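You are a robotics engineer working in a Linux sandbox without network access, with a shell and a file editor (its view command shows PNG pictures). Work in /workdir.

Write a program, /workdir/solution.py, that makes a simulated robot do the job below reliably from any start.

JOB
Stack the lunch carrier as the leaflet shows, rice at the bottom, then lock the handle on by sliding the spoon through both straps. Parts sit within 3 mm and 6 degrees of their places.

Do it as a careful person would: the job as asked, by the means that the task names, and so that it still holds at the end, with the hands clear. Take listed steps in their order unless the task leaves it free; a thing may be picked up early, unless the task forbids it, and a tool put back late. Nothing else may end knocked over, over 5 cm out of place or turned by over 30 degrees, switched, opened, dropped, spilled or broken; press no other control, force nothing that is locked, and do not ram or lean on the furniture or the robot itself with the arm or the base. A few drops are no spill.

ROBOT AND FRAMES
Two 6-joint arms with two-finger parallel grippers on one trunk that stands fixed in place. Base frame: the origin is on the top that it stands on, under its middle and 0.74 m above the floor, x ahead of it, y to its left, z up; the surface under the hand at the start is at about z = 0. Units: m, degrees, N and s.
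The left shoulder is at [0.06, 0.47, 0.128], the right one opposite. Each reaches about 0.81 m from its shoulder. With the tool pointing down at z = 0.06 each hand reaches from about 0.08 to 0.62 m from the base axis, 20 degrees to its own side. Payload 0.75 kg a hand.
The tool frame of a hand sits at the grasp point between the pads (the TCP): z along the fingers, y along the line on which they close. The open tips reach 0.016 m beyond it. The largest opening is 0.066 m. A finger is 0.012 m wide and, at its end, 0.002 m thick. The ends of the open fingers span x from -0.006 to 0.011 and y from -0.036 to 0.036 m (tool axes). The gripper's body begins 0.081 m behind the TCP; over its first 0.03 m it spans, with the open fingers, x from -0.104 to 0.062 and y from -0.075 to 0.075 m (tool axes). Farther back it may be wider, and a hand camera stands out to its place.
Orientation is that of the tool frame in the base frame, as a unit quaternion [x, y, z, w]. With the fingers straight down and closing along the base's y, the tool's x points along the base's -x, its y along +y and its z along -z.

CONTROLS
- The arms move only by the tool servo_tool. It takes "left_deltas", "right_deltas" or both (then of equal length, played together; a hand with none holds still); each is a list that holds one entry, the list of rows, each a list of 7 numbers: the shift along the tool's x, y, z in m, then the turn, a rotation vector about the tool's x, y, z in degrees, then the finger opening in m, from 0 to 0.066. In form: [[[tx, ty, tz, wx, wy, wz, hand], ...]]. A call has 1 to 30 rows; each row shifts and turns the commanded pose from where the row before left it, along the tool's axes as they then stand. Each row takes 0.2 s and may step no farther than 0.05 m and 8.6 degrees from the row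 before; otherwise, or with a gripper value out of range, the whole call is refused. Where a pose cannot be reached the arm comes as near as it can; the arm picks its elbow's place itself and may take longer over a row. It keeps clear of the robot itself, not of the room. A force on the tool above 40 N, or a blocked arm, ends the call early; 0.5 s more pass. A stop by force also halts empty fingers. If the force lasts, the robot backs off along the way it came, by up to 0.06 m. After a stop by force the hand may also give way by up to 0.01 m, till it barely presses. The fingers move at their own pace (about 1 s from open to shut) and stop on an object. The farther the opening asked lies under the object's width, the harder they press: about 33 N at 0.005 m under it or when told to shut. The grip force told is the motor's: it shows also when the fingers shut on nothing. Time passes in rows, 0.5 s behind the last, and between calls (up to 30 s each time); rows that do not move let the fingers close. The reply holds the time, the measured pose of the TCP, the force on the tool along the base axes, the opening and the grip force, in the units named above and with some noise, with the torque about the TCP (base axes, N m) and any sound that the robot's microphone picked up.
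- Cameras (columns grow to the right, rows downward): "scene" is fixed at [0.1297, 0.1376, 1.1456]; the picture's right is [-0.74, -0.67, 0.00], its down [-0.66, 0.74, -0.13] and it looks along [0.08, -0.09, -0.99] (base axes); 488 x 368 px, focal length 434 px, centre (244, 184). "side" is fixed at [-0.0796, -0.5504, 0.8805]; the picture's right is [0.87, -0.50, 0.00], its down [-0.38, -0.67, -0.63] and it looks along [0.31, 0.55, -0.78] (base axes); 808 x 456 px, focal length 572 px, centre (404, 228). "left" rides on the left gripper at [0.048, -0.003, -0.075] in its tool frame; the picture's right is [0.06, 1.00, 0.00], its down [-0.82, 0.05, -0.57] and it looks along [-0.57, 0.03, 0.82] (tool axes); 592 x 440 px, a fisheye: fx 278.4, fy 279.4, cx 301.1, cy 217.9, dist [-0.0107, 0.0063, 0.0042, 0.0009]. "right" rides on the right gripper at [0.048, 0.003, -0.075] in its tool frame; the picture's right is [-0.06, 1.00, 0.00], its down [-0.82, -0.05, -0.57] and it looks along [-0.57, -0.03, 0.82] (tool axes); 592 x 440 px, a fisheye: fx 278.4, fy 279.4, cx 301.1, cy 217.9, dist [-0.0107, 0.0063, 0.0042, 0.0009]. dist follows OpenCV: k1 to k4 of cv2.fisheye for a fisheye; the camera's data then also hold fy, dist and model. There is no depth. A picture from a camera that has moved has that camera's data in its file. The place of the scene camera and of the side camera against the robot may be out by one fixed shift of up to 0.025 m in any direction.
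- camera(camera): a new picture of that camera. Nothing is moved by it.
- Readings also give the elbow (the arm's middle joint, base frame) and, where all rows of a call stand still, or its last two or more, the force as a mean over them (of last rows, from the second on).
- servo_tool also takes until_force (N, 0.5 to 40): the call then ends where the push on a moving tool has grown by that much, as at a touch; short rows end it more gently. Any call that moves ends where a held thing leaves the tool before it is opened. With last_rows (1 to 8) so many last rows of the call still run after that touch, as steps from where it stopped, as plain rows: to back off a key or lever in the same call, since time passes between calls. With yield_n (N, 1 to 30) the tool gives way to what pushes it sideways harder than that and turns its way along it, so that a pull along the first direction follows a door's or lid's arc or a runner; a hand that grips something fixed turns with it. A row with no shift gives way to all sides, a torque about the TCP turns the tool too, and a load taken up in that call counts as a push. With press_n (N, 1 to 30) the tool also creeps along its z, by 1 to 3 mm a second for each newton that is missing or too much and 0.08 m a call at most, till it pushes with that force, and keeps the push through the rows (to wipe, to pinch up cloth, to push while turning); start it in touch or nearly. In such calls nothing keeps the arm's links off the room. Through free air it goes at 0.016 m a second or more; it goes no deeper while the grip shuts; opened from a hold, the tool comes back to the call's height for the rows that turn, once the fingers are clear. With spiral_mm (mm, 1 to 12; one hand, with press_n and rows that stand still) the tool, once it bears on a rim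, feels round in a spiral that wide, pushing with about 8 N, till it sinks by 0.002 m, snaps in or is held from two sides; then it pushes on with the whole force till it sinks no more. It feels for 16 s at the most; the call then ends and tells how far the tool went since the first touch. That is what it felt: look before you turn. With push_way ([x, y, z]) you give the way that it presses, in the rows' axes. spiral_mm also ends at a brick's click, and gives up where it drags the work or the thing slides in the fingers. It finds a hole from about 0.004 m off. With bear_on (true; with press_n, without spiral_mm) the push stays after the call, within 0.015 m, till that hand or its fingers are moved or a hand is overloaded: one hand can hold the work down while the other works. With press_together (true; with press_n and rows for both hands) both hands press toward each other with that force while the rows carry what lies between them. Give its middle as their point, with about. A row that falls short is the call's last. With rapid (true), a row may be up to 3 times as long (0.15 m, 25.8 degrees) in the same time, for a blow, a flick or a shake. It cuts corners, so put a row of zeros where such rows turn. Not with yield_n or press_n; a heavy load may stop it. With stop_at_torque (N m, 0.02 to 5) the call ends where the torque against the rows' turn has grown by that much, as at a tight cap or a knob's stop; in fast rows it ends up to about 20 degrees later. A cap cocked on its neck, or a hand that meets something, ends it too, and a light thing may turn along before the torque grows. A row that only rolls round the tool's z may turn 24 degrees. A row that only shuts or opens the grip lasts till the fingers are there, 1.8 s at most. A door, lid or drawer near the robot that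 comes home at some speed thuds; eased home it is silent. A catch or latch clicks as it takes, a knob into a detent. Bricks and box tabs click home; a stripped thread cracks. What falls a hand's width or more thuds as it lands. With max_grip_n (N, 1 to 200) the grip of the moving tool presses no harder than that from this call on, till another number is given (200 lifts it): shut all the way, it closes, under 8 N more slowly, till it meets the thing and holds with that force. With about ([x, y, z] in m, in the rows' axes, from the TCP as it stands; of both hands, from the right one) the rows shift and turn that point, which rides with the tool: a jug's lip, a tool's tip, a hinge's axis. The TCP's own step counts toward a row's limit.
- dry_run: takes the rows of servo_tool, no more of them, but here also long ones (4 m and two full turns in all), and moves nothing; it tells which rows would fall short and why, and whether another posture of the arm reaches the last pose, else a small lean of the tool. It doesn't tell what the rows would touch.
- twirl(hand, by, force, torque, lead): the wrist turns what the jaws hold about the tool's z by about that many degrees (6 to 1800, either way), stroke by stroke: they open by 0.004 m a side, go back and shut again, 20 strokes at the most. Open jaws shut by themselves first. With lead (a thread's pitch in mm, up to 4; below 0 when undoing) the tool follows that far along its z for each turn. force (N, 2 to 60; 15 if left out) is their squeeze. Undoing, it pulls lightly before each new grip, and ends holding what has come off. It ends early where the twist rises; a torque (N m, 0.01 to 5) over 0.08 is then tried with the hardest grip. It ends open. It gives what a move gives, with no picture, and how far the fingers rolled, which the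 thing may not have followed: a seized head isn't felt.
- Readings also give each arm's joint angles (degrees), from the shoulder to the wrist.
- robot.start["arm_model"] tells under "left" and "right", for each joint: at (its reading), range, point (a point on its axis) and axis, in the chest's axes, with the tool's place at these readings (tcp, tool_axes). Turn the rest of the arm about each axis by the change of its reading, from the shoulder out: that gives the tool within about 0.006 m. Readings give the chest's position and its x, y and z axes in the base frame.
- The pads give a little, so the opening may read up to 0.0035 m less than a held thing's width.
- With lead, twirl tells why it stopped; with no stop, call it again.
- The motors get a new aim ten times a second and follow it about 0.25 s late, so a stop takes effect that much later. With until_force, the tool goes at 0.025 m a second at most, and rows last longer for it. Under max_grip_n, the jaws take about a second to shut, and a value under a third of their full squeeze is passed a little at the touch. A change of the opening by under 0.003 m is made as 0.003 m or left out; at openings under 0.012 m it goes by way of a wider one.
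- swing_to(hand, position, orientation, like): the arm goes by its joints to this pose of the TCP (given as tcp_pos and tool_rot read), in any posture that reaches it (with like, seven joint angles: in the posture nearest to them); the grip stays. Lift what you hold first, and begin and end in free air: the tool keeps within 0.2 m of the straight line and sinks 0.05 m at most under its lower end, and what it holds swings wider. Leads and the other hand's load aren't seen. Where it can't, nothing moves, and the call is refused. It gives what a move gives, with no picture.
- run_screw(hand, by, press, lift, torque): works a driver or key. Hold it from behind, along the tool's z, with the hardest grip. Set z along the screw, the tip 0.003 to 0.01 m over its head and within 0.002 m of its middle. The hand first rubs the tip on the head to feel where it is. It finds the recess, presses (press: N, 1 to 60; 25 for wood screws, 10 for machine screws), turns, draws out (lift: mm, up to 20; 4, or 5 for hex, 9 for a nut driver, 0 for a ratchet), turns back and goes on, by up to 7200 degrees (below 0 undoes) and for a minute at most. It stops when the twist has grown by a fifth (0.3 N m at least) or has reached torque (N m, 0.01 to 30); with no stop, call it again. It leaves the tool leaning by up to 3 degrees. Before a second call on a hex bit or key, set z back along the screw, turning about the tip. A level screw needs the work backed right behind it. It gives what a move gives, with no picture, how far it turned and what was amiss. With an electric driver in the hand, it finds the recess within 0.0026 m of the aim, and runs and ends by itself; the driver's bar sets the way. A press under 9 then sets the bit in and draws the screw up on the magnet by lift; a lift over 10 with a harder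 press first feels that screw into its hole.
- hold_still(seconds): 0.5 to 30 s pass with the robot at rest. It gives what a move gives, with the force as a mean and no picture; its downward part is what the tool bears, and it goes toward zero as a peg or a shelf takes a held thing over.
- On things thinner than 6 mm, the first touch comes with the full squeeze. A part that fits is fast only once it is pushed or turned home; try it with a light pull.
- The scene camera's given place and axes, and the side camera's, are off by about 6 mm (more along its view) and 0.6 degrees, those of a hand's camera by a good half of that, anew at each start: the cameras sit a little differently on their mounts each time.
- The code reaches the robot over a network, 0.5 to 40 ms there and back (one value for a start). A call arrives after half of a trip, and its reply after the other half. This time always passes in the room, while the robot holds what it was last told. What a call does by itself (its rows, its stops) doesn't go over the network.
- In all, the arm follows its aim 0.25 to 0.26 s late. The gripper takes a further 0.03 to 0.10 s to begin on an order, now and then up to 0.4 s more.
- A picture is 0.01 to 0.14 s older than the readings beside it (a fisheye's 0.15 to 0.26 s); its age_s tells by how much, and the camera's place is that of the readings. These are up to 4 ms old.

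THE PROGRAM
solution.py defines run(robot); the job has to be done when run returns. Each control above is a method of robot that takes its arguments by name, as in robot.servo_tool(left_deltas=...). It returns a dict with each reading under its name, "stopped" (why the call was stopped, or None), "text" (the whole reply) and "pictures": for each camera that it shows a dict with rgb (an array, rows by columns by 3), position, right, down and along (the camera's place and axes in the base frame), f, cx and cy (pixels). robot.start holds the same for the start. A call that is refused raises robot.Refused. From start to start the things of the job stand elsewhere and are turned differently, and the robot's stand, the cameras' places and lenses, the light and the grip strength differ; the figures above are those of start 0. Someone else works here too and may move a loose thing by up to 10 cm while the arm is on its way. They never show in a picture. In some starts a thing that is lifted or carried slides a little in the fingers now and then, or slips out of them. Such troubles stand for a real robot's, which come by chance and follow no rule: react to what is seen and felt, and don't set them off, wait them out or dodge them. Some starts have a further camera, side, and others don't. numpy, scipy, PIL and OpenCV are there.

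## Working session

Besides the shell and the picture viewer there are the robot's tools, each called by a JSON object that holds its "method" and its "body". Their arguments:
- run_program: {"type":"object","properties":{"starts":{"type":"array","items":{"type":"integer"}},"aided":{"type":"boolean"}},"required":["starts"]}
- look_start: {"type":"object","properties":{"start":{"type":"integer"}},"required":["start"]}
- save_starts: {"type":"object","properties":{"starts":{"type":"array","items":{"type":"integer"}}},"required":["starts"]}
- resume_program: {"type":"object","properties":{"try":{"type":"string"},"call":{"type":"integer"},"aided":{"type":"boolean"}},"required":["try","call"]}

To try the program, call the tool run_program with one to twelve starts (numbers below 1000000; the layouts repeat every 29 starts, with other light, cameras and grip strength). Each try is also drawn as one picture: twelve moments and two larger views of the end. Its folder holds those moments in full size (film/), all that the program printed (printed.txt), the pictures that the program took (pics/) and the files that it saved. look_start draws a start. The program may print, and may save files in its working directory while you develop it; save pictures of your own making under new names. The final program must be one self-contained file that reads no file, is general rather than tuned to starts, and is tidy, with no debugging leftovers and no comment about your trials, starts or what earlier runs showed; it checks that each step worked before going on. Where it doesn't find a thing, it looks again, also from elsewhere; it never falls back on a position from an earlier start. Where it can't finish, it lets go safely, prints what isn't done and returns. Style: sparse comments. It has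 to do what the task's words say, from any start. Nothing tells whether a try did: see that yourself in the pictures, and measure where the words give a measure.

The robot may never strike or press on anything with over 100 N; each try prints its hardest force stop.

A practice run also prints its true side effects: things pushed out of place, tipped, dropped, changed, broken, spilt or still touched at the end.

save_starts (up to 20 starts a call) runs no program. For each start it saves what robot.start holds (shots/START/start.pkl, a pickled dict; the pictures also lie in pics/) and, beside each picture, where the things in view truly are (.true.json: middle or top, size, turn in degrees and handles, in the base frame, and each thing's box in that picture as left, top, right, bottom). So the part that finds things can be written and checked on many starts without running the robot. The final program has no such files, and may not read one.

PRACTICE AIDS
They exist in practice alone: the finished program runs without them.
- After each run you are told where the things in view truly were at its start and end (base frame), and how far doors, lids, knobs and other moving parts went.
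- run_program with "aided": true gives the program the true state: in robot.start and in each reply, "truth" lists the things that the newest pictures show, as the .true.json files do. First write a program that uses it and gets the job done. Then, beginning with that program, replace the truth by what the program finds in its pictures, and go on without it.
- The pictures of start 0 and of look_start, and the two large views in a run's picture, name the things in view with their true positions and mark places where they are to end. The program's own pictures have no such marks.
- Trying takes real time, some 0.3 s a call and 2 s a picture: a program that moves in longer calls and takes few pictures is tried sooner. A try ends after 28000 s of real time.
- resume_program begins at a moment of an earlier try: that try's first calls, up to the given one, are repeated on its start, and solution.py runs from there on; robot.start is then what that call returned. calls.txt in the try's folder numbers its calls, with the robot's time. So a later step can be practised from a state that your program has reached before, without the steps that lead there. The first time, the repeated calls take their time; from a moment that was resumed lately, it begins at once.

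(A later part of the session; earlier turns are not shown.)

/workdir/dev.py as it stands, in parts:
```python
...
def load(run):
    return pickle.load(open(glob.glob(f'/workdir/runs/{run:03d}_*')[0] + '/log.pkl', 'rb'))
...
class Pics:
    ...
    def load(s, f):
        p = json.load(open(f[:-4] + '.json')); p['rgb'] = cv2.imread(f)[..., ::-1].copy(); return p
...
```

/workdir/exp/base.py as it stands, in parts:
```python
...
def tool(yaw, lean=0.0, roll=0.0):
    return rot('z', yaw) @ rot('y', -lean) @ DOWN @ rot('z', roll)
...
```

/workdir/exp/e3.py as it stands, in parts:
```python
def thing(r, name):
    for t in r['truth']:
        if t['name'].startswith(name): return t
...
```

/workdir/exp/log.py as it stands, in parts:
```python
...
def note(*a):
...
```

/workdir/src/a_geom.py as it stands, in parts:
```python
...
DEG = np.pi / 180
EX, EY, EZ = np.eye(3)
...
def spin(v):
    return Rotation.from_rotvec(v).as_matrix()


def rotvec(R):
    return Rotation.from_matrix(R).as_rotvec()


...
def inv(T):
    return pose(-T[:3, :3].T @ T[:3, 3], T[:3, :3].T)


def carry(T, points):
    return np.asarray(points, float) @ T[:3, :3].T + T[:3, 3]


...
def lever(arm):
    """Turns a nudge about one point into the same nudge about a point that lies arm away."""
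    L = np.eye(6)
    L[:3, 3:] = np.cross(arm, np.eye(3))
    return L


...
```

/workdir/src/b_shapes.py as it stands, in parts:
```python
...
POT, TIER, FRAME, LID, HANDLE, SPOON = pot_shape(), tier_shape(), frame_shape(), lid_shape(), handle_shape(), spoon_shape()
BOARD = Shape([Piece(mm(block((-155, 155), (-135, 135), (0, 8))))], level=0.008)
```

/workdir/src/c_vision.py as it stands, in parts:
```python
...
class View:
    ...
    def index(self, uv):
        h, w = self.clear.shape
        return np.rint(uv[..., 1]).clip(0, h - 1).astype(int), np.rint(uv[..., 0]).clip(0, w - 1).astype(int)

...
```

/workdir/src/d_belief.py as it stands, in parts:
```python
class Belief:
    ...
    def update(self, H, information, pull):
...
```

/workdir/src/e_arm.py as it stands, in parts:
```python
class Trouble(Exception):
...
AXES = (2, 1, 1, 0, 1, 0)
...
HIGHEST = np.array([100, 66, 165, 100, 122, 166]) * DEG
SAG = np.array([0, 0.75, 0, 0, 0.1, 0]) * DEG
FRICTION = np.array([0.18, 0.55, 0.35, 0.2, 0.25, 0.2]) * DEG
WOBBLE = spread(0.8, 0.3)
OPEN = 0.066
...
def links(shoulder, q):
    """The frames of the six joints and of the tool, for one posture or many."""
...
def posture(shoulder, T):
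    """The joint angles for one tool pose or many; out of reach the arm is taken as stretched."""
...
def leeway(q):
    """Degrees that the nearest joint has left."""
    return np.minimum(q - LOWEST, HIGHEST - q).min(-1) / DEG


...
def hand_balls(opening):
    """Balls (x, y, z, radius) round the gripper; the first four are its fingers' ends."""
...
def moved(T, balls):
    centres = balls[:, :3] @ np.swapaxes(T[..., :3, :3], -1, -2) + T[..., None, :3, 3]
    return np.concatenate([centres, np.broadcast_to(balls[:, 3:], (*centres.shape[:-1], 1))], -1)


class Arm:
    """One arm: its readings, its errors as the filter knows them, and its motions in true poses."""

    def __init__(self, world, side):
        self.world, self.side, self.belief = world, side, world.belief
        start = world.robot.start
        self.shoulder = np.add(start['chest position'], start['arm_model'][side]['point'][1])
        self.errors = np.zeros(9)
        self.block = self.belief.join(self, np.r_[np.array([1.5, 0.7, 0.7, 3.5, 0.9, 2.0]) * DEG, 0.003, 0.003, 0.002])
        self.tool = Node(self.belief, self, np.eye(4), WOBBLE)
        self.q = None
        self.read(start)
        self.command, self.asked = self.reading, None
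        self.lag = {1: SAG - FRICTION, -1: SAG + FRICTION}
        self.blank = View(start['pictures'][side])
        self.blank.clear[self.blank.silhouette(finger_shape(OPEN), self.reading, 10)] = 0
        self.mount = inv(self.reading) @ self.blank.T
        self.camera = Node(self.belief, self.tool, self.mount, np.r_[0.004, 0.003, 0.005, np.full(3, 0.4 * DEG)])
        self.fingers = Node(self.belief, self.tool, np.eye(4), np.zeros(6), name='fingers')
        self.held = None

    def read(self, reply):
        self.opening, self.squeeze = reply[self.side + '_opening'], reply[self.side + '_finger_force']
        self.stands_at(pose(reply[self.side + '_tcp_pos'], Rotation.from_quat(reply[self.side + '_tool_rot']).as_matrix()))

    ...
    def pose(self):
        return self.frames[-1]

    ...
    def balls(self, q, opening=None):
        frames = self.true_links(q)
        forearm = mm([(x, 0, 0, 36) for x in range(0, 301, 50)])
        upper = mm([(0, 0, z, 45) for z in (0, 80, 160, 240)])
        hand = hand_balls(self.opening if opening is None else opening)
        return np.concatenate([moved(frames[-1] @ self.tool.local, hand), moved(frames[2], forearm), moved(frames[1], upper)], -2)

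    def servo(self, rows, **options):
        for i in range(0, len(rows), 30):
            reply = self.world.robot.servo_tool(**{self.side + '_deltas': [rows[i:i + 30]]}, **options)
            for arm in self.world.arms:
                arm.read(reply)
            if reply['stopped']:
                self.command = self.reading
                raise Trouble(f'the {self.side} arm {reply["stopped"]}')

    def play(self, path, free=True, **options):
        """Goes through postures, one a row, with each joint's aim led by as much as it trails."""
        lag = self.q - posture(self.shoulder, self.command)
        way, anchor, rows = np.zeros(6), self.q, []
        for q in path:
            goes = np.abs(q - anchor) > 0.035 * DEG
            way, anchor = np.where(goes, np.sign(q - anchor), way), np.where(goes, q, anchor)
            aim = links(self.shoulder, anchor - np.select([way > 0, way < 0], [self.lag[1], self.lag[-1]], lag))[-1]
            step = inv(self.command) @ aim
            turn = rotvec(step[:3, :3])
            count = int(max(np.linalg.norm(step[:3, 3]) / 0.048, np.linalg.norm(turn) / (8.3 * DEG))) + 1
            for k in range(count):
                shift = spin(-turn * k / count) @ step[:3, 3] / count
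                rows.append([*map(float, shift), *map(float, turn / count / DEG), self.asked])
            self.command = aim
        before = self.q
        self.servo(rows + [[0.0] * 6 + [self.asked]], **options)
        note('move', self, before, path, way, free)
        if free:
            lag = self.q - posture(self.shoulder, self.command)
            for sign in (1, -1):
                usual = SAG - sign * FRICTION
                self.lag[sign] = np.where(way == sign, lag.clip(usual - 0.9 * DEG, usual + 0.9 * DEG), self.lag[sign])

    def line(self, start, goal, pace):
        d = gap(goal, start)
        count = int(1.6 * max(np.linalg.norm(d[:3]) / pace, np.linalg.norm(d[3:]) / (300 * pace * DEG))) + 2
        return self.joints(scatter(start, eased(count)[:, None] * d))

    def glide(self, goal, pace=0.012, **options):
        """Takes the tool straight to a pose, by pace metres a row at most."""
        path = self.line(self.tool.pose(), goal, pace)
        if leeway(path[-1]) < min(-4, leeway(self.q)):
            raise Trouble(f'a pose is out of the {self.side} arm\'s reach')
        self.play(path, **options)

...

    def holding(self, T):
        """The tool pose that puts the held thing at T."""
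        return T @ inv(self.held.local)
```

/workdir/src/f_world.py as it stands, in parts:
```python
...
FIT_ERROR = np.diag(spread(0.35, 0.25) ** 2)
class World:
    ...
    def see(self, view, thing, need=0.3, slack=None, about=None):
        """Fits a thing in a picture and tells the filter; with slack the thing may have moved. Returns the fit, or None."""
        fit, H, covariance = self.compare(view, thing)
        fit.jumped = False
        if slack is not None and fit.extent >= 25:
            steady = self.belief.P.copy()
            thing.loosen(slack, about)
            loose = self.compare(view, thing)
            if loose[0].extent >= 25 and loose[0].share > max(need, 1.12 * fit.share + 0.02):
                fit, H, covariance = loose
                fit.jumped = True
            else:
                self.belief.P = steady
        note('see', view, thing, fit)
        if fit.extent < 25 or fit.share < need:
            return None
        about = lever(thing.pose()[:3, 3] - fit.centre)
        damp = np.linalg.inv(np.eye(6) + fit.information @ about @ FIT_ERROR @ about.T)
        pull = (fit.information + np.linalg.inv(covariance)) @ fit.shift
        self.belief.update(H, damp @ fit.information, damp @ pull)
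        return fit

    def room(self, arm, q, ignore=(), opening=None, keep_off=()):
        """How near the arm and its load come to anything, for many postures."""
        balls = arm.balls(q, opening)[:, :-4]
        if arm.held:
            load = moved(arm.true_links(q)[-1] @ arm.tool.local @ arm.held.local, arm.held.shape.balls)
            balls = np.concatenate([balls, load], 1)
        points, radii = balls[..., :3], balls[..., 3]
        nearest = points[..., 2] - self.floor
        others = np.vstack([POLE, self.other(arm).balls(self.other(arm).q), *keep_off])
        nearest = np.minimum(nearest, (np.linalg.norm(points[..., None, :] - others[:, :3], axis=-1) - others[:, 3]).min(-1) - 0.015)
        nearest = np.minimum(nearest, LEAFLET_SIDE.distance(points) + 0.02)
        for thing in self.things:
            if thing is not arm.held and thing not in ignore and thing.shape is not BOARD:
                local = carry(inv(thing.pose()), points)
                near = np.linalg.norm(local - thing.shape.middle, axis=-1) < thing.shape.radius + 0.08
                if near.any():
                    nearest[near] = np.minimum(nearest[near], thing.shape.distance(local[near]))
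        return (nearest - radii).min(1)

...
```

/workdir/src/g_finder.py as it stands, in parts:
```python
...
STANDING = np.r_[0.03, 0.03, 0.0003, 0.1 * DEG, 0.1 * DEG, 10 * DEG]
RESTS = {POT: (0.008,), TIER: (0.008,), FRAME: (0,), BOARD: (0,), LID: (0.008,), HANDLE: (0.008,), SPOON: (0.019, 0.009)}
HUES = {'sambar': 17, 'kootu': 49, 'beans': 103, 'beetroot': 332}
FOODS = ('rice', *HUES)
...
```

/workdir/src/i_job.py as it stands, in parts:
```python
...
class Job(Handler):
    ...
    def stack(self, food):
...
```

View /workdir/v/m.png

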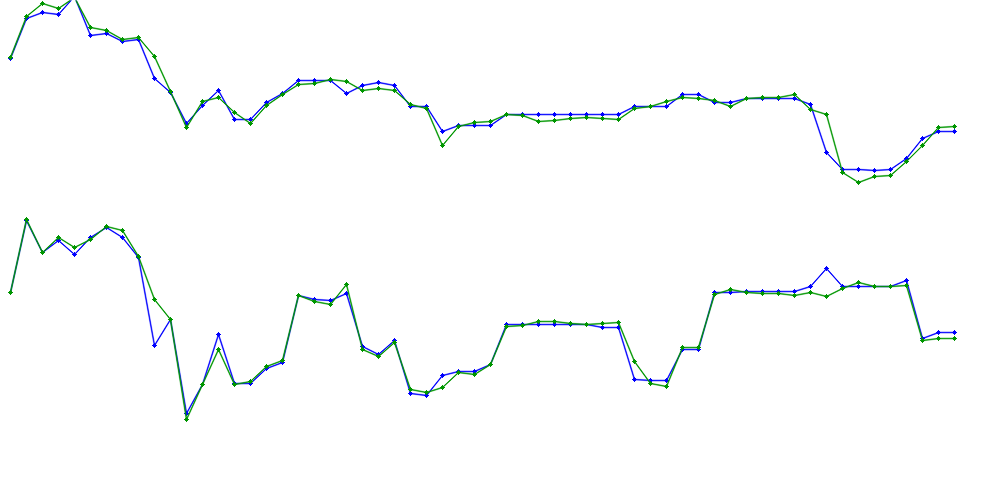

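```bash
cd /workdir && export OMP_NUM_THREADS=1 OPENBLAS_NUM_THREADS=1 && cat > t27.py <<'E'
from t23 import *
MASS={'frame':.5,'lid':.3,'handle':.3,'spoon':.1,None:0}
def feats(m):
    F=links(np.zeros(3),m['goal']); ax=np.array([T[:3,a] for a,T in zip(AXES,F)]); o=np.array([T[:3,3] for T in F[:6]])
    L=lambda p: np.einsum('ij,ij->i',ax,np.cross(p-o,-EZ))
    hand=L(F[6][:3,3]*.5+F[4][:3,3]*.5); w=m['way']; load=1.*(m['held'] in FOODS)
    return np.stack([np.ones(6),hand,load*hand,load+0*hand,-w,-w*np.abs(hand)],1)
R=[m for m in D if m['free']]
for m in R: m['X']=feats(m); m['y']=(m['q']-m['cmd'])/DEG
for j in range(6):
    S=[m for m in R if m['way'][j]!=0]; X=np.array([m['X'][j] for m in S]); y=np.array([m['y'][j] for m in S])
    ridge=np.diag([.1,.02,.02,.1,.1,.02]); c=np.linalg.solve(X.T@X+ridge,X.T@y)
    per=[]
    for run in sorted({m['run'] for m in S}):
        k=[i for i,m in enumerate(S) if m['run']==run]
        if len(k)>60: per.append(c+np.linalg.solve(X[k].T@X[k]+ridge*3,X[k].T@(y[k]-X[k]@c)))
    print(j,len(S),'c',c.round(2),'res',(y-X@c).std().round(2),'between runs sd',np.std(per,0).round(2))
def test(mean,sd,local,noise,scale=25):
    E=[];big=[]
    for run in sorted({m['run'] for m in R}):
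        th=np.c_[mean,np.zeros(6)]; P=np.array([np.diag(np.r_[sd,local]**2)]*6)
        for m in [m for m in R if m['run']==run]:
            keep=np.exp(-np.linalg.norm(m['goal']-m['before'])/DEG/scale-.03); th[:,-1]*=keep; P[:,-1]*=keep; P[:,:,-1]*=keep; P[:,-1,-1]+=local**2*(1-keep**2)
            X=np.c_[m['X'],np.ones(6)]*(m['way']!=0)[:,None]; e=(m['y']-(X*th).sum(1))*(m['way']!=0)
            g=np.einsum('jab,jb->ja',P,X); k=g/((g*X).sum(1)+noise**2)[:,None]; th=th+k*e[:,None]; P=P-k[:,:,None]*g[:,None]
            e=np.where(m['way']!=0,e,(m['q']-m['goal'])/DEG); s=np.zeros(3)
            E.append((links(s,m['goal']+e*DEG)[-1]-links(s,m['goal'])[-1])[:3,3]*1000); big.append(m['rows']>2)
    E,big=np.array(E),np.array(big); return E[big].std(0).round(2),E[~big].std(0).round(2)
s=np.zeros(3); E=np.array([(links(s,m['q'])[-1]-links(s,m['goal'])[-1])[:3,3]*1000 for m in R]); big=np.array([m['rows']>2 for m in R]); print('now',E[big].std(0).round(2),E[~big].std(0).round(2))
mean=np.zeros((6,6)); mean[:,4]=.12; mean[1]=[-.5,2.5,.5,0,.1,1.5]; mean[2,4]=.3
for sd in ([.3,1.5,1,.2,.1,.4],[.5,3,1.5,.4,.1,.4]):
  for local,noise in((.2,.2),(.3,.17),(.15,.2)): print(sd,local,noise,test(mean,np.array(sd),local,noise))
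E
python t27.py
```

```text
0 571 c [ 0.08  0.    0.   -0.23  0.1   0.  ] res 0.24 between runs sd [0.11 0.   0.   0.05 0.03 0.  ]
1 649 c [-0.9   2.77 -1.25  0.58 -0.09  1.83] res 0.25 between runs sd [0.28 0.84 0.53 0.15 0.05 0.14]
2 668 c [ 0.55 -1.44  1.84 -0.19  0.19  0.62] res 0.37 between runs sd [0.22 1.02 0.53 0.13 0.08 0.17]
3 601 c [-0.1  -5.14  4.37  0.37  0.16 -0.14] res 0.42 between runs sd [0.11 0.88 0.18 0.08 0.03 0.34]
4 666 c [-0.01  5.5  -1.29 -0.1   0.17 -0.04] res 0.28 between runs sd [0.11 0.56 0.18 0.06 0.02 0.33]
5 629 c [ 0.13  0.    0.   -0.24  0.16  0.  ] res 0.39 between runs sd [0.16 0.   0.   0.04 0.05 0.  ]
now [1.34 1.41 2.4 ] [0.96 0.96 1.42]
[0.3, 1.5, 1, 0.2, 0.1, 0.4] 0.2 0.2 (array([0.91, 0.96, 1.61]), array([0.76, 0.73, 1.12]))
[0.3, 1.5, 1, 0.2, 0.1, 0.4] 0.3 0.17 (array([0.89, 0.93, 1.61]), array([0.75, 0.7 , 1.11]))
[0.3, 1.5, 1, 0.2, 0.1, 0.4] 0.15 0.2 (array([0.93, 0.99, 1.63]), array([0.78, 0.77, 1.15]))
[0.5, 3, 1.5, 0.4, 0.1, 0.4] 0.2 0.2 (array([0.94, 0.97, 1.63]), array([0.76, 0.73, 1.13]))
[0.5, 3, 1.5, 0.4, 0.1, 0.4] 0.3 0.17 (array([0.92, 0.94, 1.62]), array([0.75, 0.7 , 1.11]))
[0.5, 3, 1.5, 0.4, 0.1, 0.4] 0.15 0.2 (array([0.96, 1.01, 1.64]), array([0.78, 0.77, 1.16]))
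```

```bash
cd /workdir && for d in 009_start0 010_start13 010_start22; do echo == $d; grep "REL handle" runs/$d/log.txt | sed 's/ err.*//' | tail -5; done; sed -n 211,222p runs/010_start22/log.txt | cut -c1-150; python - <<'E'
import json,glob
for f in glob.glob('shots/0/pics/000_scene.true.json'):
    j=json.load(open(f))
    for t in (j if isinstance(j,list) else j['things']):
        if any(k in t['name'] for k in('handle','lid','frame','spoon')): print(t)
    if not isinstance(j,list): print({k:v for k,v in j.items() if k!='things'})
E
ls runs/010_start22/pics | tail -8
```

```text
== 009_start0
[384 619s] REL handle est [-0.3,0.1,279.7] y0.1 t0.2 true [-1.3,0.5,280.0] y0 t0 frame t0
[387 622s] REL handle est [-0.8,1.4,272.5] y-0.5 t0.1 true [-1.8,1.4,273.0] y0 t0 frame t0
[393 627s] REL handle est [0.2,0.3,269.9] y0.0 t0.1 true [-0.4,0.9,270.0] y0 t0 frame t0
[396 631s] REL handle est [0.3,0.4,257.6] y0.1 t0.3 true [-0.4,0.9,258.0] y0 t0 frame t0
[399 636s] REL handle est [-0.3,-0.0,258.0] y0.3 t0.3 true [-1.3,0.5,258.0] y0 t0 frame t0
== 010_start13
[404 612s] REL handle est [0.8,0.0,283.5] y-0.0 t0.3 true [0.9,0.4,283.0] y0 t0 frame t0
[407 615s] REL handle est [0.7,0.3,265.0] y0.1 t0.7 true [0.9,0.4,265.0] y0 t0 frame t0
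[412 620s] REL handle est [0.1,0.2,268.9] y0.1 t0.2 true [0.5,1.3,269.0] y0 t0 frame t0
[415 623s] REL handle est [-0.6,0.0,258.6] y-0.3 t0.4 true [-0.4,0.9,258.0] y0 t1 frame t0
[418 627s] REL handle est [-0.7,1.8,257.8] y-0.5 t3.2 true [-1.2,2.7,258.0] y-1 t4 frame t0
== 010_start22
[358 610s] REL handle est [-1.3,-0.3,288.9] y-0.1 t0.1 true [-1.8,-0.8,289.0] y0 t2 frame t0
[365 618s] REL handle est [-0.5,-0.4,281.9] y0.0 t0.2 true [-0.9,-0.4,282.0] y0 t2 frame t0
[368 621s] REL handle est [-0.3,0.6,271.2] y0.1 t0.2 true [-1.3,0.5,272.0] y0 t2 frame t0
[371 624s] REL handle est [-0.8,0.2,258.6] y-0.1 t0.1 true [-1.3,0.5,259.0] y0 t2 frame t0
[374 628s] REL handle est [-0.4,1.8,257.5] y-0.2 t2.5 true [-1.2,2.7,257.0] y0 t3 frame t0
[130 254s] take kootu left q [   1.  -10.  136.    9.   58. -130.]
  l#133 kootu s0.75 e347 u4 d2.3/0.6
  l#136 kootu s0.71 e395 u2 d0.6/0.5
[141 273s] gripped 0.0031
  l#143 kootu s0.69 e366 u0 d1.7/1.9
  l#146 kootu s0.64 e365 u0 d0.2/0.2
  l#151 kootu s0.69 e430 u3 d1.9/0.9
[152 298s] take kootu left q [-80.   7. 117.  10.  56.  79.]
  l#155 kootu s0.77 e301 u0 d0.2/0.3
  l#158 kootu s0.64 e330 u1 d0.4/0.4
[164 318s] gripped 0.0034
  l#166 kootu s0.67 e358 u0 d0.4/0.8
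{'name': 'carrier frame', 'centre': [0.329, 0.071, 0.124], 'size': [0.122, 0.112, 0.248], 'yaw': 164.0, 'tilt': 0, 'foot_top_z': [0.0, 0.248], 'box': [196, 143, 234, 189]}
{'name': 'carrier lid', 'centre': [0.235, -0.318, 0.02], 'size': [0.11, 0.11, 0.024], 'yaw': 113.0, 'tilt': 0, 'foot_top_z': [0.008, 0.032], 'box': [316, 64, 357, 104]}
{'name': 'carrier handle', 'centre': [0.372, -0.109, 0.037], 'size': [0.144, 0.083, 0.058], 'yaw': -88.0, 'tilt': 0, 'foot_top_z': [0.008, 0.066], 'box': [224, 83, 269, 131]}
{'name': 'locking spoon', 'centre': [0.444, -0.214, 0.019], 'size': [0.201, 0.03, 0.008], 'yaw': -88.0, 'tilt': 0, 'foot_top_z': [0.015, 0.023], 'box': [228, 32, 278, 88]}
{'time_s': 0.0}
500_right.json
500_right.png
503_left.json
503_left.png
507_left.json
507_left.png
508_right.json
508_right.png
```

```bash
cd /workdir && ls runs/010_start22/fit_3[67]* runs/010_start13/fit_41* runs/009_start0/fit_39* | tr '\n' ' '; python - <<'E'
import cv2,glob,numpy as np
out=[]
for d,ns in (('010_start22',(370,374)),('010_start13',(414,418))):
    row=[]
    for n in ns:
        f=cv2.imread(f'runs/{d}/fit_{n}.jpg'); small=cv2.resize(f,None,fx=.5,fy=.5,interpolation=cv2.INTER_AREA).astype(int)
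        best=min(glob.glob(f'runs/{d}/pics/[34]*_left.png'),key=lambda p:np.abs(cv2.imread(p).astype(int)-small).mean())
        im=cv2.imread(best); print(best)
        row.append(cv2.resize(im[40:300,110:490],None,fx=1.9,fy=1.9,interpolation=cv2.INTER_CUBIC))
    out.append(np.hstack(row))
cv2.imwrite('v/m.png',np.vstack(out))
E
```

```text
runs/009_start0/fit_392.jpg runs/009_start0/fit_393.jpg runs/009_start0/fit_395.jpg runs/009_start0/fit_396.jpg runs/009_start0/fit_399.jpg runs/010_start13/fit_411.jpg runs/010_start13/fit_412.jpg runs/010_start13/fit_414.jpg runs/010_start13/fit_415.jpg runs/010_start13/fit_418.jpg runs/010_start22/fit_364.jpg runs/010_start22/fit_365.jpg runs/010_start22/fit_367.jpg runs/010_start22/fit_368.jpg runs/010_start22/fit_370.jpg runs/010_start22/fit_371.jpg runs/010_start22/fit_374.jpg runs/010_start22/fit_378.jpg runs/010_start22/pics/410_left.png
runs/010_start22/pics/414_left.png
runs/010_start13/pics/455_left.png
runs/010_start13/pics/459_left.png
```

View /workdir/v/m.png

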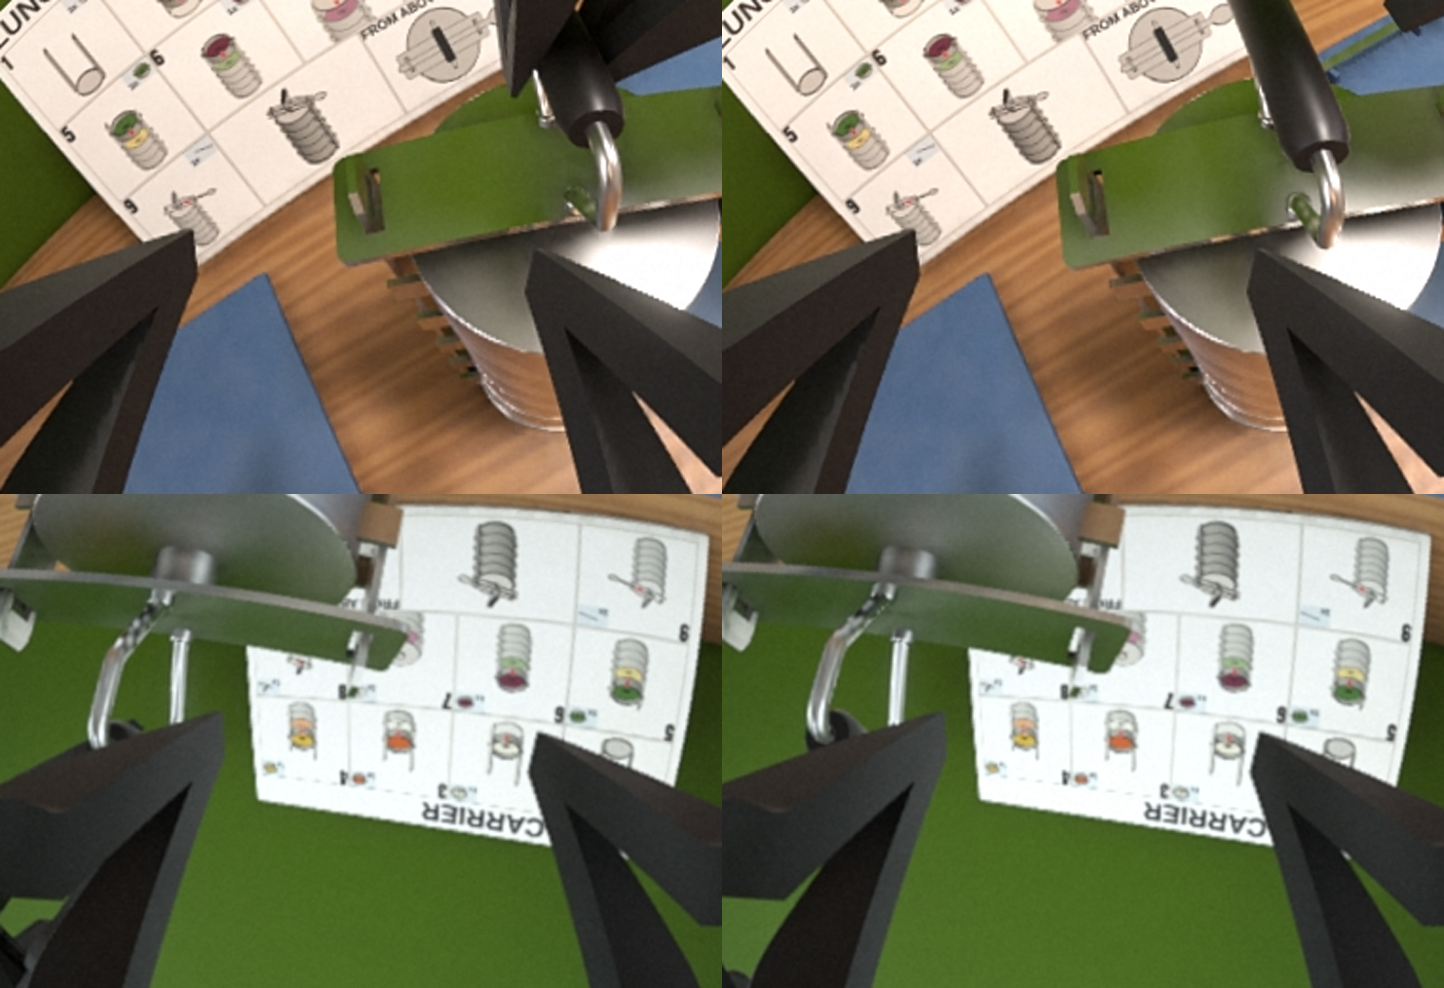

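```bash
cd /workdir && export OMP_NUM_THREADS=1 OPENBLAS_NUM_THREADS=1 && sed -i 's/load\*hand,load+0\*hand,/load*hand,0*hand,/' t27.py && python t27.py | head -6; python - <<'E'
import re,glob,numpy as np
for f in sorted(glob.glob('/workdir/runs/0[01][90]_*/log.txt')):
    t=open(f).read(); t=t[t.find('take rice'):]
    out=[]
    for part in re.split(r'take ',t)[1:]:
        name=part.split()[0]; obs='l' if name in('lid','handle','spoon') else 'r'
        s=[float(x) for x in re.findall(obs+r'#\d+ frame s([\d.]+)',part)]
        if s: out.append(f'{name[:4]} {min(s):.2f}')
    print(f[14:25],*out,'frame jumps',len(re.findall('frame .*JUMP',t)))
E
```

```text
0 571 c [0.   0.   0.   0.   0.09 0.  ] res 0.26 between runs sd [0.12 0.   0.   0.   0.03 0.  ]
1 649 c [-0.85  2.65  0.13  0.   -0.06  1.76] res 0.25 between runs sd [0.29 0.87 0.19 0.   0.05 0.11]
2 668 c [ 0.54 -1.39  1.19  0.    0.18  0.63] res 0.37 between runs sd [0.22 1.04 0.23 0.   0.07 0.16]
3 601 c [ 0.01 -3.4  12.16  0.    0.18 -0.68] res 0.44 between runs sd [0.11 0.92 0.55 0.   0.03 0.47]
4 666 c [-0.04  5.7  -4.31  0.    0.17  0.08] res 0.28 between runs sd [0.11 0.65 0.35 0.   0.02 0.29]
5 629 c [ 0.05 -0.    0.    0.    0.18  0.  ] res 0.41 between runs sd [0.13 0.   0.   0.   0.06 0.  ]
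009_start0/ rice 0.55 samb 0.48 koot 0.52 bean 0.54 beet 0.53 lid 0.60 hand 0.38 spoo 0.48 frame jumps 0
009_start6/ frame jumps 0
010_start13 rice 0.58 samb 0.52 koot 0.53 bean 0.52 beet 0.52 lid 0.52 hand 0.37 spoo 0.38 frame jumps 1
010_start16 rice 0.60 samb 0.54 koot 0.57 bean 0.60 frame jumps 0
010_start22 rice 0.60 samb 0.57 koot 0.50 bean 0.53 beet 0.52 lid 0.54 hand 0.26 spoo 0.37 frame jumps 0
010_start6/ rice 0.51 frame jumps 1
```

```bash
cd /workdir && cp -r src src_ctx3 && python - <<'E'
import re
p='src/e_arm.py'; s=open(p).read()
s=s.replace('''SAG = np.array([0, 0.75, 0, 0, 0.1, 0]) * DEG
FRICTION = np.array([0.18, 0.55, 0.35, 0.2, 0.25, 0.2]) * DEG
''','')
s=s.replace('''class Arm:
''','''class Lag:
    """Learns how far each joint rests from its aim: an offset, sag under the hand and under a tier, friction, and a local rest."""

    def __init__(self):
        self.weights = DEG * np.array([[0, 0, 0, 0.1, 0, 0], [-0.8, 2.6, 0.3, 0, 1.6, 0], [0.5, -1.3, 1.1, 0.2, 0.6, 0],
                                       [0, -3, 6, 0.15, 0, 0], [0, 5, 6, 0.15, 0, 0], [0, 0, 0, 0.15, 0, 0]])
        self.local = 0.3 * DEG
        self.P = np.array([np.diag(DEG * np.array([0.3, 1.5, tier, 0.1, 0.4, 0.3])) ** 2 for tier in (0, 0.4, 0.6, 4, 4, 4)])

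    @staticmethod
    def terms(q, way, load):
        frames = links(np.zeros(3), q)

        def levers(point):
            return np.array([T[:3, axis] @ np.cross(EZ, point - T[:3, 3]) for axis, T in zip(AXES, frames)])

        hand = levers((frames[4][:3, 3] + frames[6][:3, 3]) / 2)
        tier = levers(carry(frames[6], load.local[:3, 3])) if load and load.shape is TIER else np.zeros(6)
        return np.stack([np.ones(6), hand, tier, -way, -way * np.abs(hand), np.ones(6)], 1) * np.abs(way)[:, None]

    def expect(self, terms):
        return (terms * self.weights).sum(1)

    def fade(self, travel):
        keep = np.exp(-travel / (25 * DEG) - 0.03)
        self.weights[:, -1] *= keep
        self.P[:, -1] *= keep
        self.P[:, :, -1] *= keep
        self.P[:, -1, -1] += self.local ** 2 * (1 - keep ** 2)

    def learn(self, terms, lag):
        linked = np.einsum('jab,jb->ja', self.P, terms)
        gain = linked / ((linked * terms).sum(1) + (0.18 * DEG) ** 2)[:, None]
        self.weights += gain * (lag - self.expect(terms)).clip(-DEG, DEG)[:, None]
        self.P -= gain[:, :, None] * linked[:, None]


class Arm:
''')
s=s.replace('''        self.lag = {1: SAG - FRICTION, -1: SAG + FRICTION}
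''','''        self.lag = Lag()
''')
a=s.index('    def play('); b=s.index('    def line(')
s=s[:a]+'''    def play(self, path, free=True):
        """Goes through postures, one a row, with each joint's aim led by as much as it trails."""
        resting = self.q - posture(self.shoulder, self.command)
        way, anchor, rows = np.zeros(6), self.q, []
        for q in path:
            goes = np.abs(q - anchor) > 0.05 * DEG
            self.lag.fade(np.linalg.norm(q - anchor) - 0.75 * DEG * (1 - 1 / len(path)))
            way, anchor = np.where(goes, np.sign(q - anchor), way), np.where(goes, q, anchor)
            terms = self.lag.terms(anchor, way, self.held)
            aim = links(self.shoulder, anchor - np.where(way, self.lag.expect(terms), resting))[-1]
            step = inv(self.command) @ aim
            turn = rotvec(step[:3, :3])
            count = int(max(np.linalg.norm(step[:3, 3]) / 0.048, np.linalg.norm(turn) / (8.3 * DEG))) + 1
            for k in range(count):
                shift = spin(-turn * k / count) @ step[:3, 3] / count
                rows.append([*map(float, shift), *map(float, turn / count / DEG), self.asked])
            self.command = aim
        before = self.q
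        self.servo(rows + [[0.0] * 6 + [self.asked]])
        note('move', self, before, path, way, free)
        if free:
            self.lag.learn(terms, self.q - posture(self.shoulder, self.command))

'''+s[b:]
s=s.replace("self.lag.fade(np.linalg.norm(q - anchor) - 0.75 * DEG * (1 - 1 / len(path)))","self.lag.fade(np.linalg.norm(q - anchor) + 0.75 * DEG / len(path))")
s=s.replace("keep = np.exp(-travel / (25 * DEG) - 0.03)","keep = np.exp(-travel / (25 * DEG))")
a=s.index('    def glide('); b=s.index('    def holding(')
s=s[:a]+'''    def glide(self, goal, pace=0.012, free=True):
        """Takes the tool straight to a pose, by pace metres a row at most; free says that it touches nothing."""
        path = self.line(self.tool.pose(), goal, pace)
        if leeway(path[-1]) < min(-4, leeway(self.q)):
            raise Trouble(f'a pose is out of the {self.side} arm\\'s reach')
        self.play(path, free)

    def miss(self, goal):
        """How far the load, or else the fingers' ends, are from where a pose would have them; height counts less."""
        points = carry(self.held.local, self.held.shape.balls[:, :3]) if self.held else hand_balls(self.opening)[:4, :3]
        return np.linalg.norm((carry(goal, points) - carry(self.tool.pose(), points)) * (1, 1, 0.6), axis=1).max()

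    def settle(self, goal, within=0.0012, tries=6, free=True):
        for _ in range(tries):
            if self.miss(goal) < within:
                return
            self.glide(goal, 0.006, free)

    def pause(self):
        self.servo([[0.0] * 6 + [self.asked]] * 2)

    def grip(self, opening):
        if opening != self.asked:
            self.asked = float(opening)
            self.pause()

'''+s[b:]
s=s.replace("def servo(self, rows, **options):","def servo(self, rows):").replace("[rows[i:i + 30]]}, **options)","[rows[i:i + 30]]})")
open(p,'w').write(s)

p='src/f_world.py'; s=open(p).read()
s=s.replace('''with slack the thing may have moved. Returns the fit, or None."""''','''with slack the thing may have moved."""''')
s=s.replace('''        note('see', view, thing, fit)
        if fit.extent < 25 or fit.share < need:
            return None
        about = lever(thing.pose()[:3, 3] - fit.centre)
        damp = np.linalg.inv(np.eye(6) + fit.information @ about @ FIT_ERROR @ about.T)
        pull = (fit.information + np.linalg.inv(covariance)) @ fit.shift
        self.belief.update(H, damp @ fit.information, damp @ pull)
        return fit
''','''        note('see', view, thing, fit)
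        fit.good = fit.extent >= 25 and fit.share >= need
        if fit.good:
            about = lever(thing.pose()[:3, 3] - fit.centre)
            damp = np.linalg.inv(np.eye(6) + fit.information @ about @ FIT_ERROR @ about.T)
            pull = (fit.information + np.linalg.inv(covariance)) @ fit.shift
            self.belief.update(H, damp @ fit.information, damp @ pull)
        return fit
''')
s=s.replace("if thing is not arm.held and thing not in ignore and thing.shape is not BOARD:","if thing is not arm.held and thing not in ignore:")
open(p,'w').write(s)

p='src/g_finder.py'; s=open(p).read()
s=s.replace("RESTS = {POT: (0.008,), TIER: (0.008,), FRAME: (0,), BOARD: (0,), LID: (0.008,), HANDLE: (0.008,), SPOON: (0.019, 0.009)}",
"RESTS = {POT: (0.008,), TIER: (0.008, 0), FRAME: (0, 0.008), BOARD: (0,), LID: (0.008, 0), HANDLE: (0.008, 0), SPOON: (0.019, 0.009, 0.001)}")
open(p,'w').write(s)
E
grep -n "see(" src/g_finder.py src/h_scout.py; grep -n "levelled(T)\|STANDING" src/*.py
```

```text
src/g_finder.py:65:            self.world.see(view, thing)
src/g_finder.py:73:                world.see(view, pot, 0.4)
src/g_finder.py:79:                    world.see(view, world.add(food, POT, flat(*fit.T[:2, 3], 0.008), NEW))
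src/g_finder.py:86:                world.see(view, tier)
src/g_finder.py:5:STANDING = np.r_[0.03, 0.03, 0.0003, 0.1 * DEG, 0.1 * DEG, 10 * DEG]
src/g_finder.py:36:        sigma = np.minimum(LYING, STANDING * 3) if shape in (FRAME, BOARD) else LYING
src/g_finder.py:61:        T, sigma = (levelled(T), STANDING) if shape in (FRAME, BOARD) else (T, NEW)
src/i_job.py:184:        self.let_go(arm, None, levelled(course[-1]), STANDING * (0.2, 0.2, 1, 1, 1, 0.3))
```

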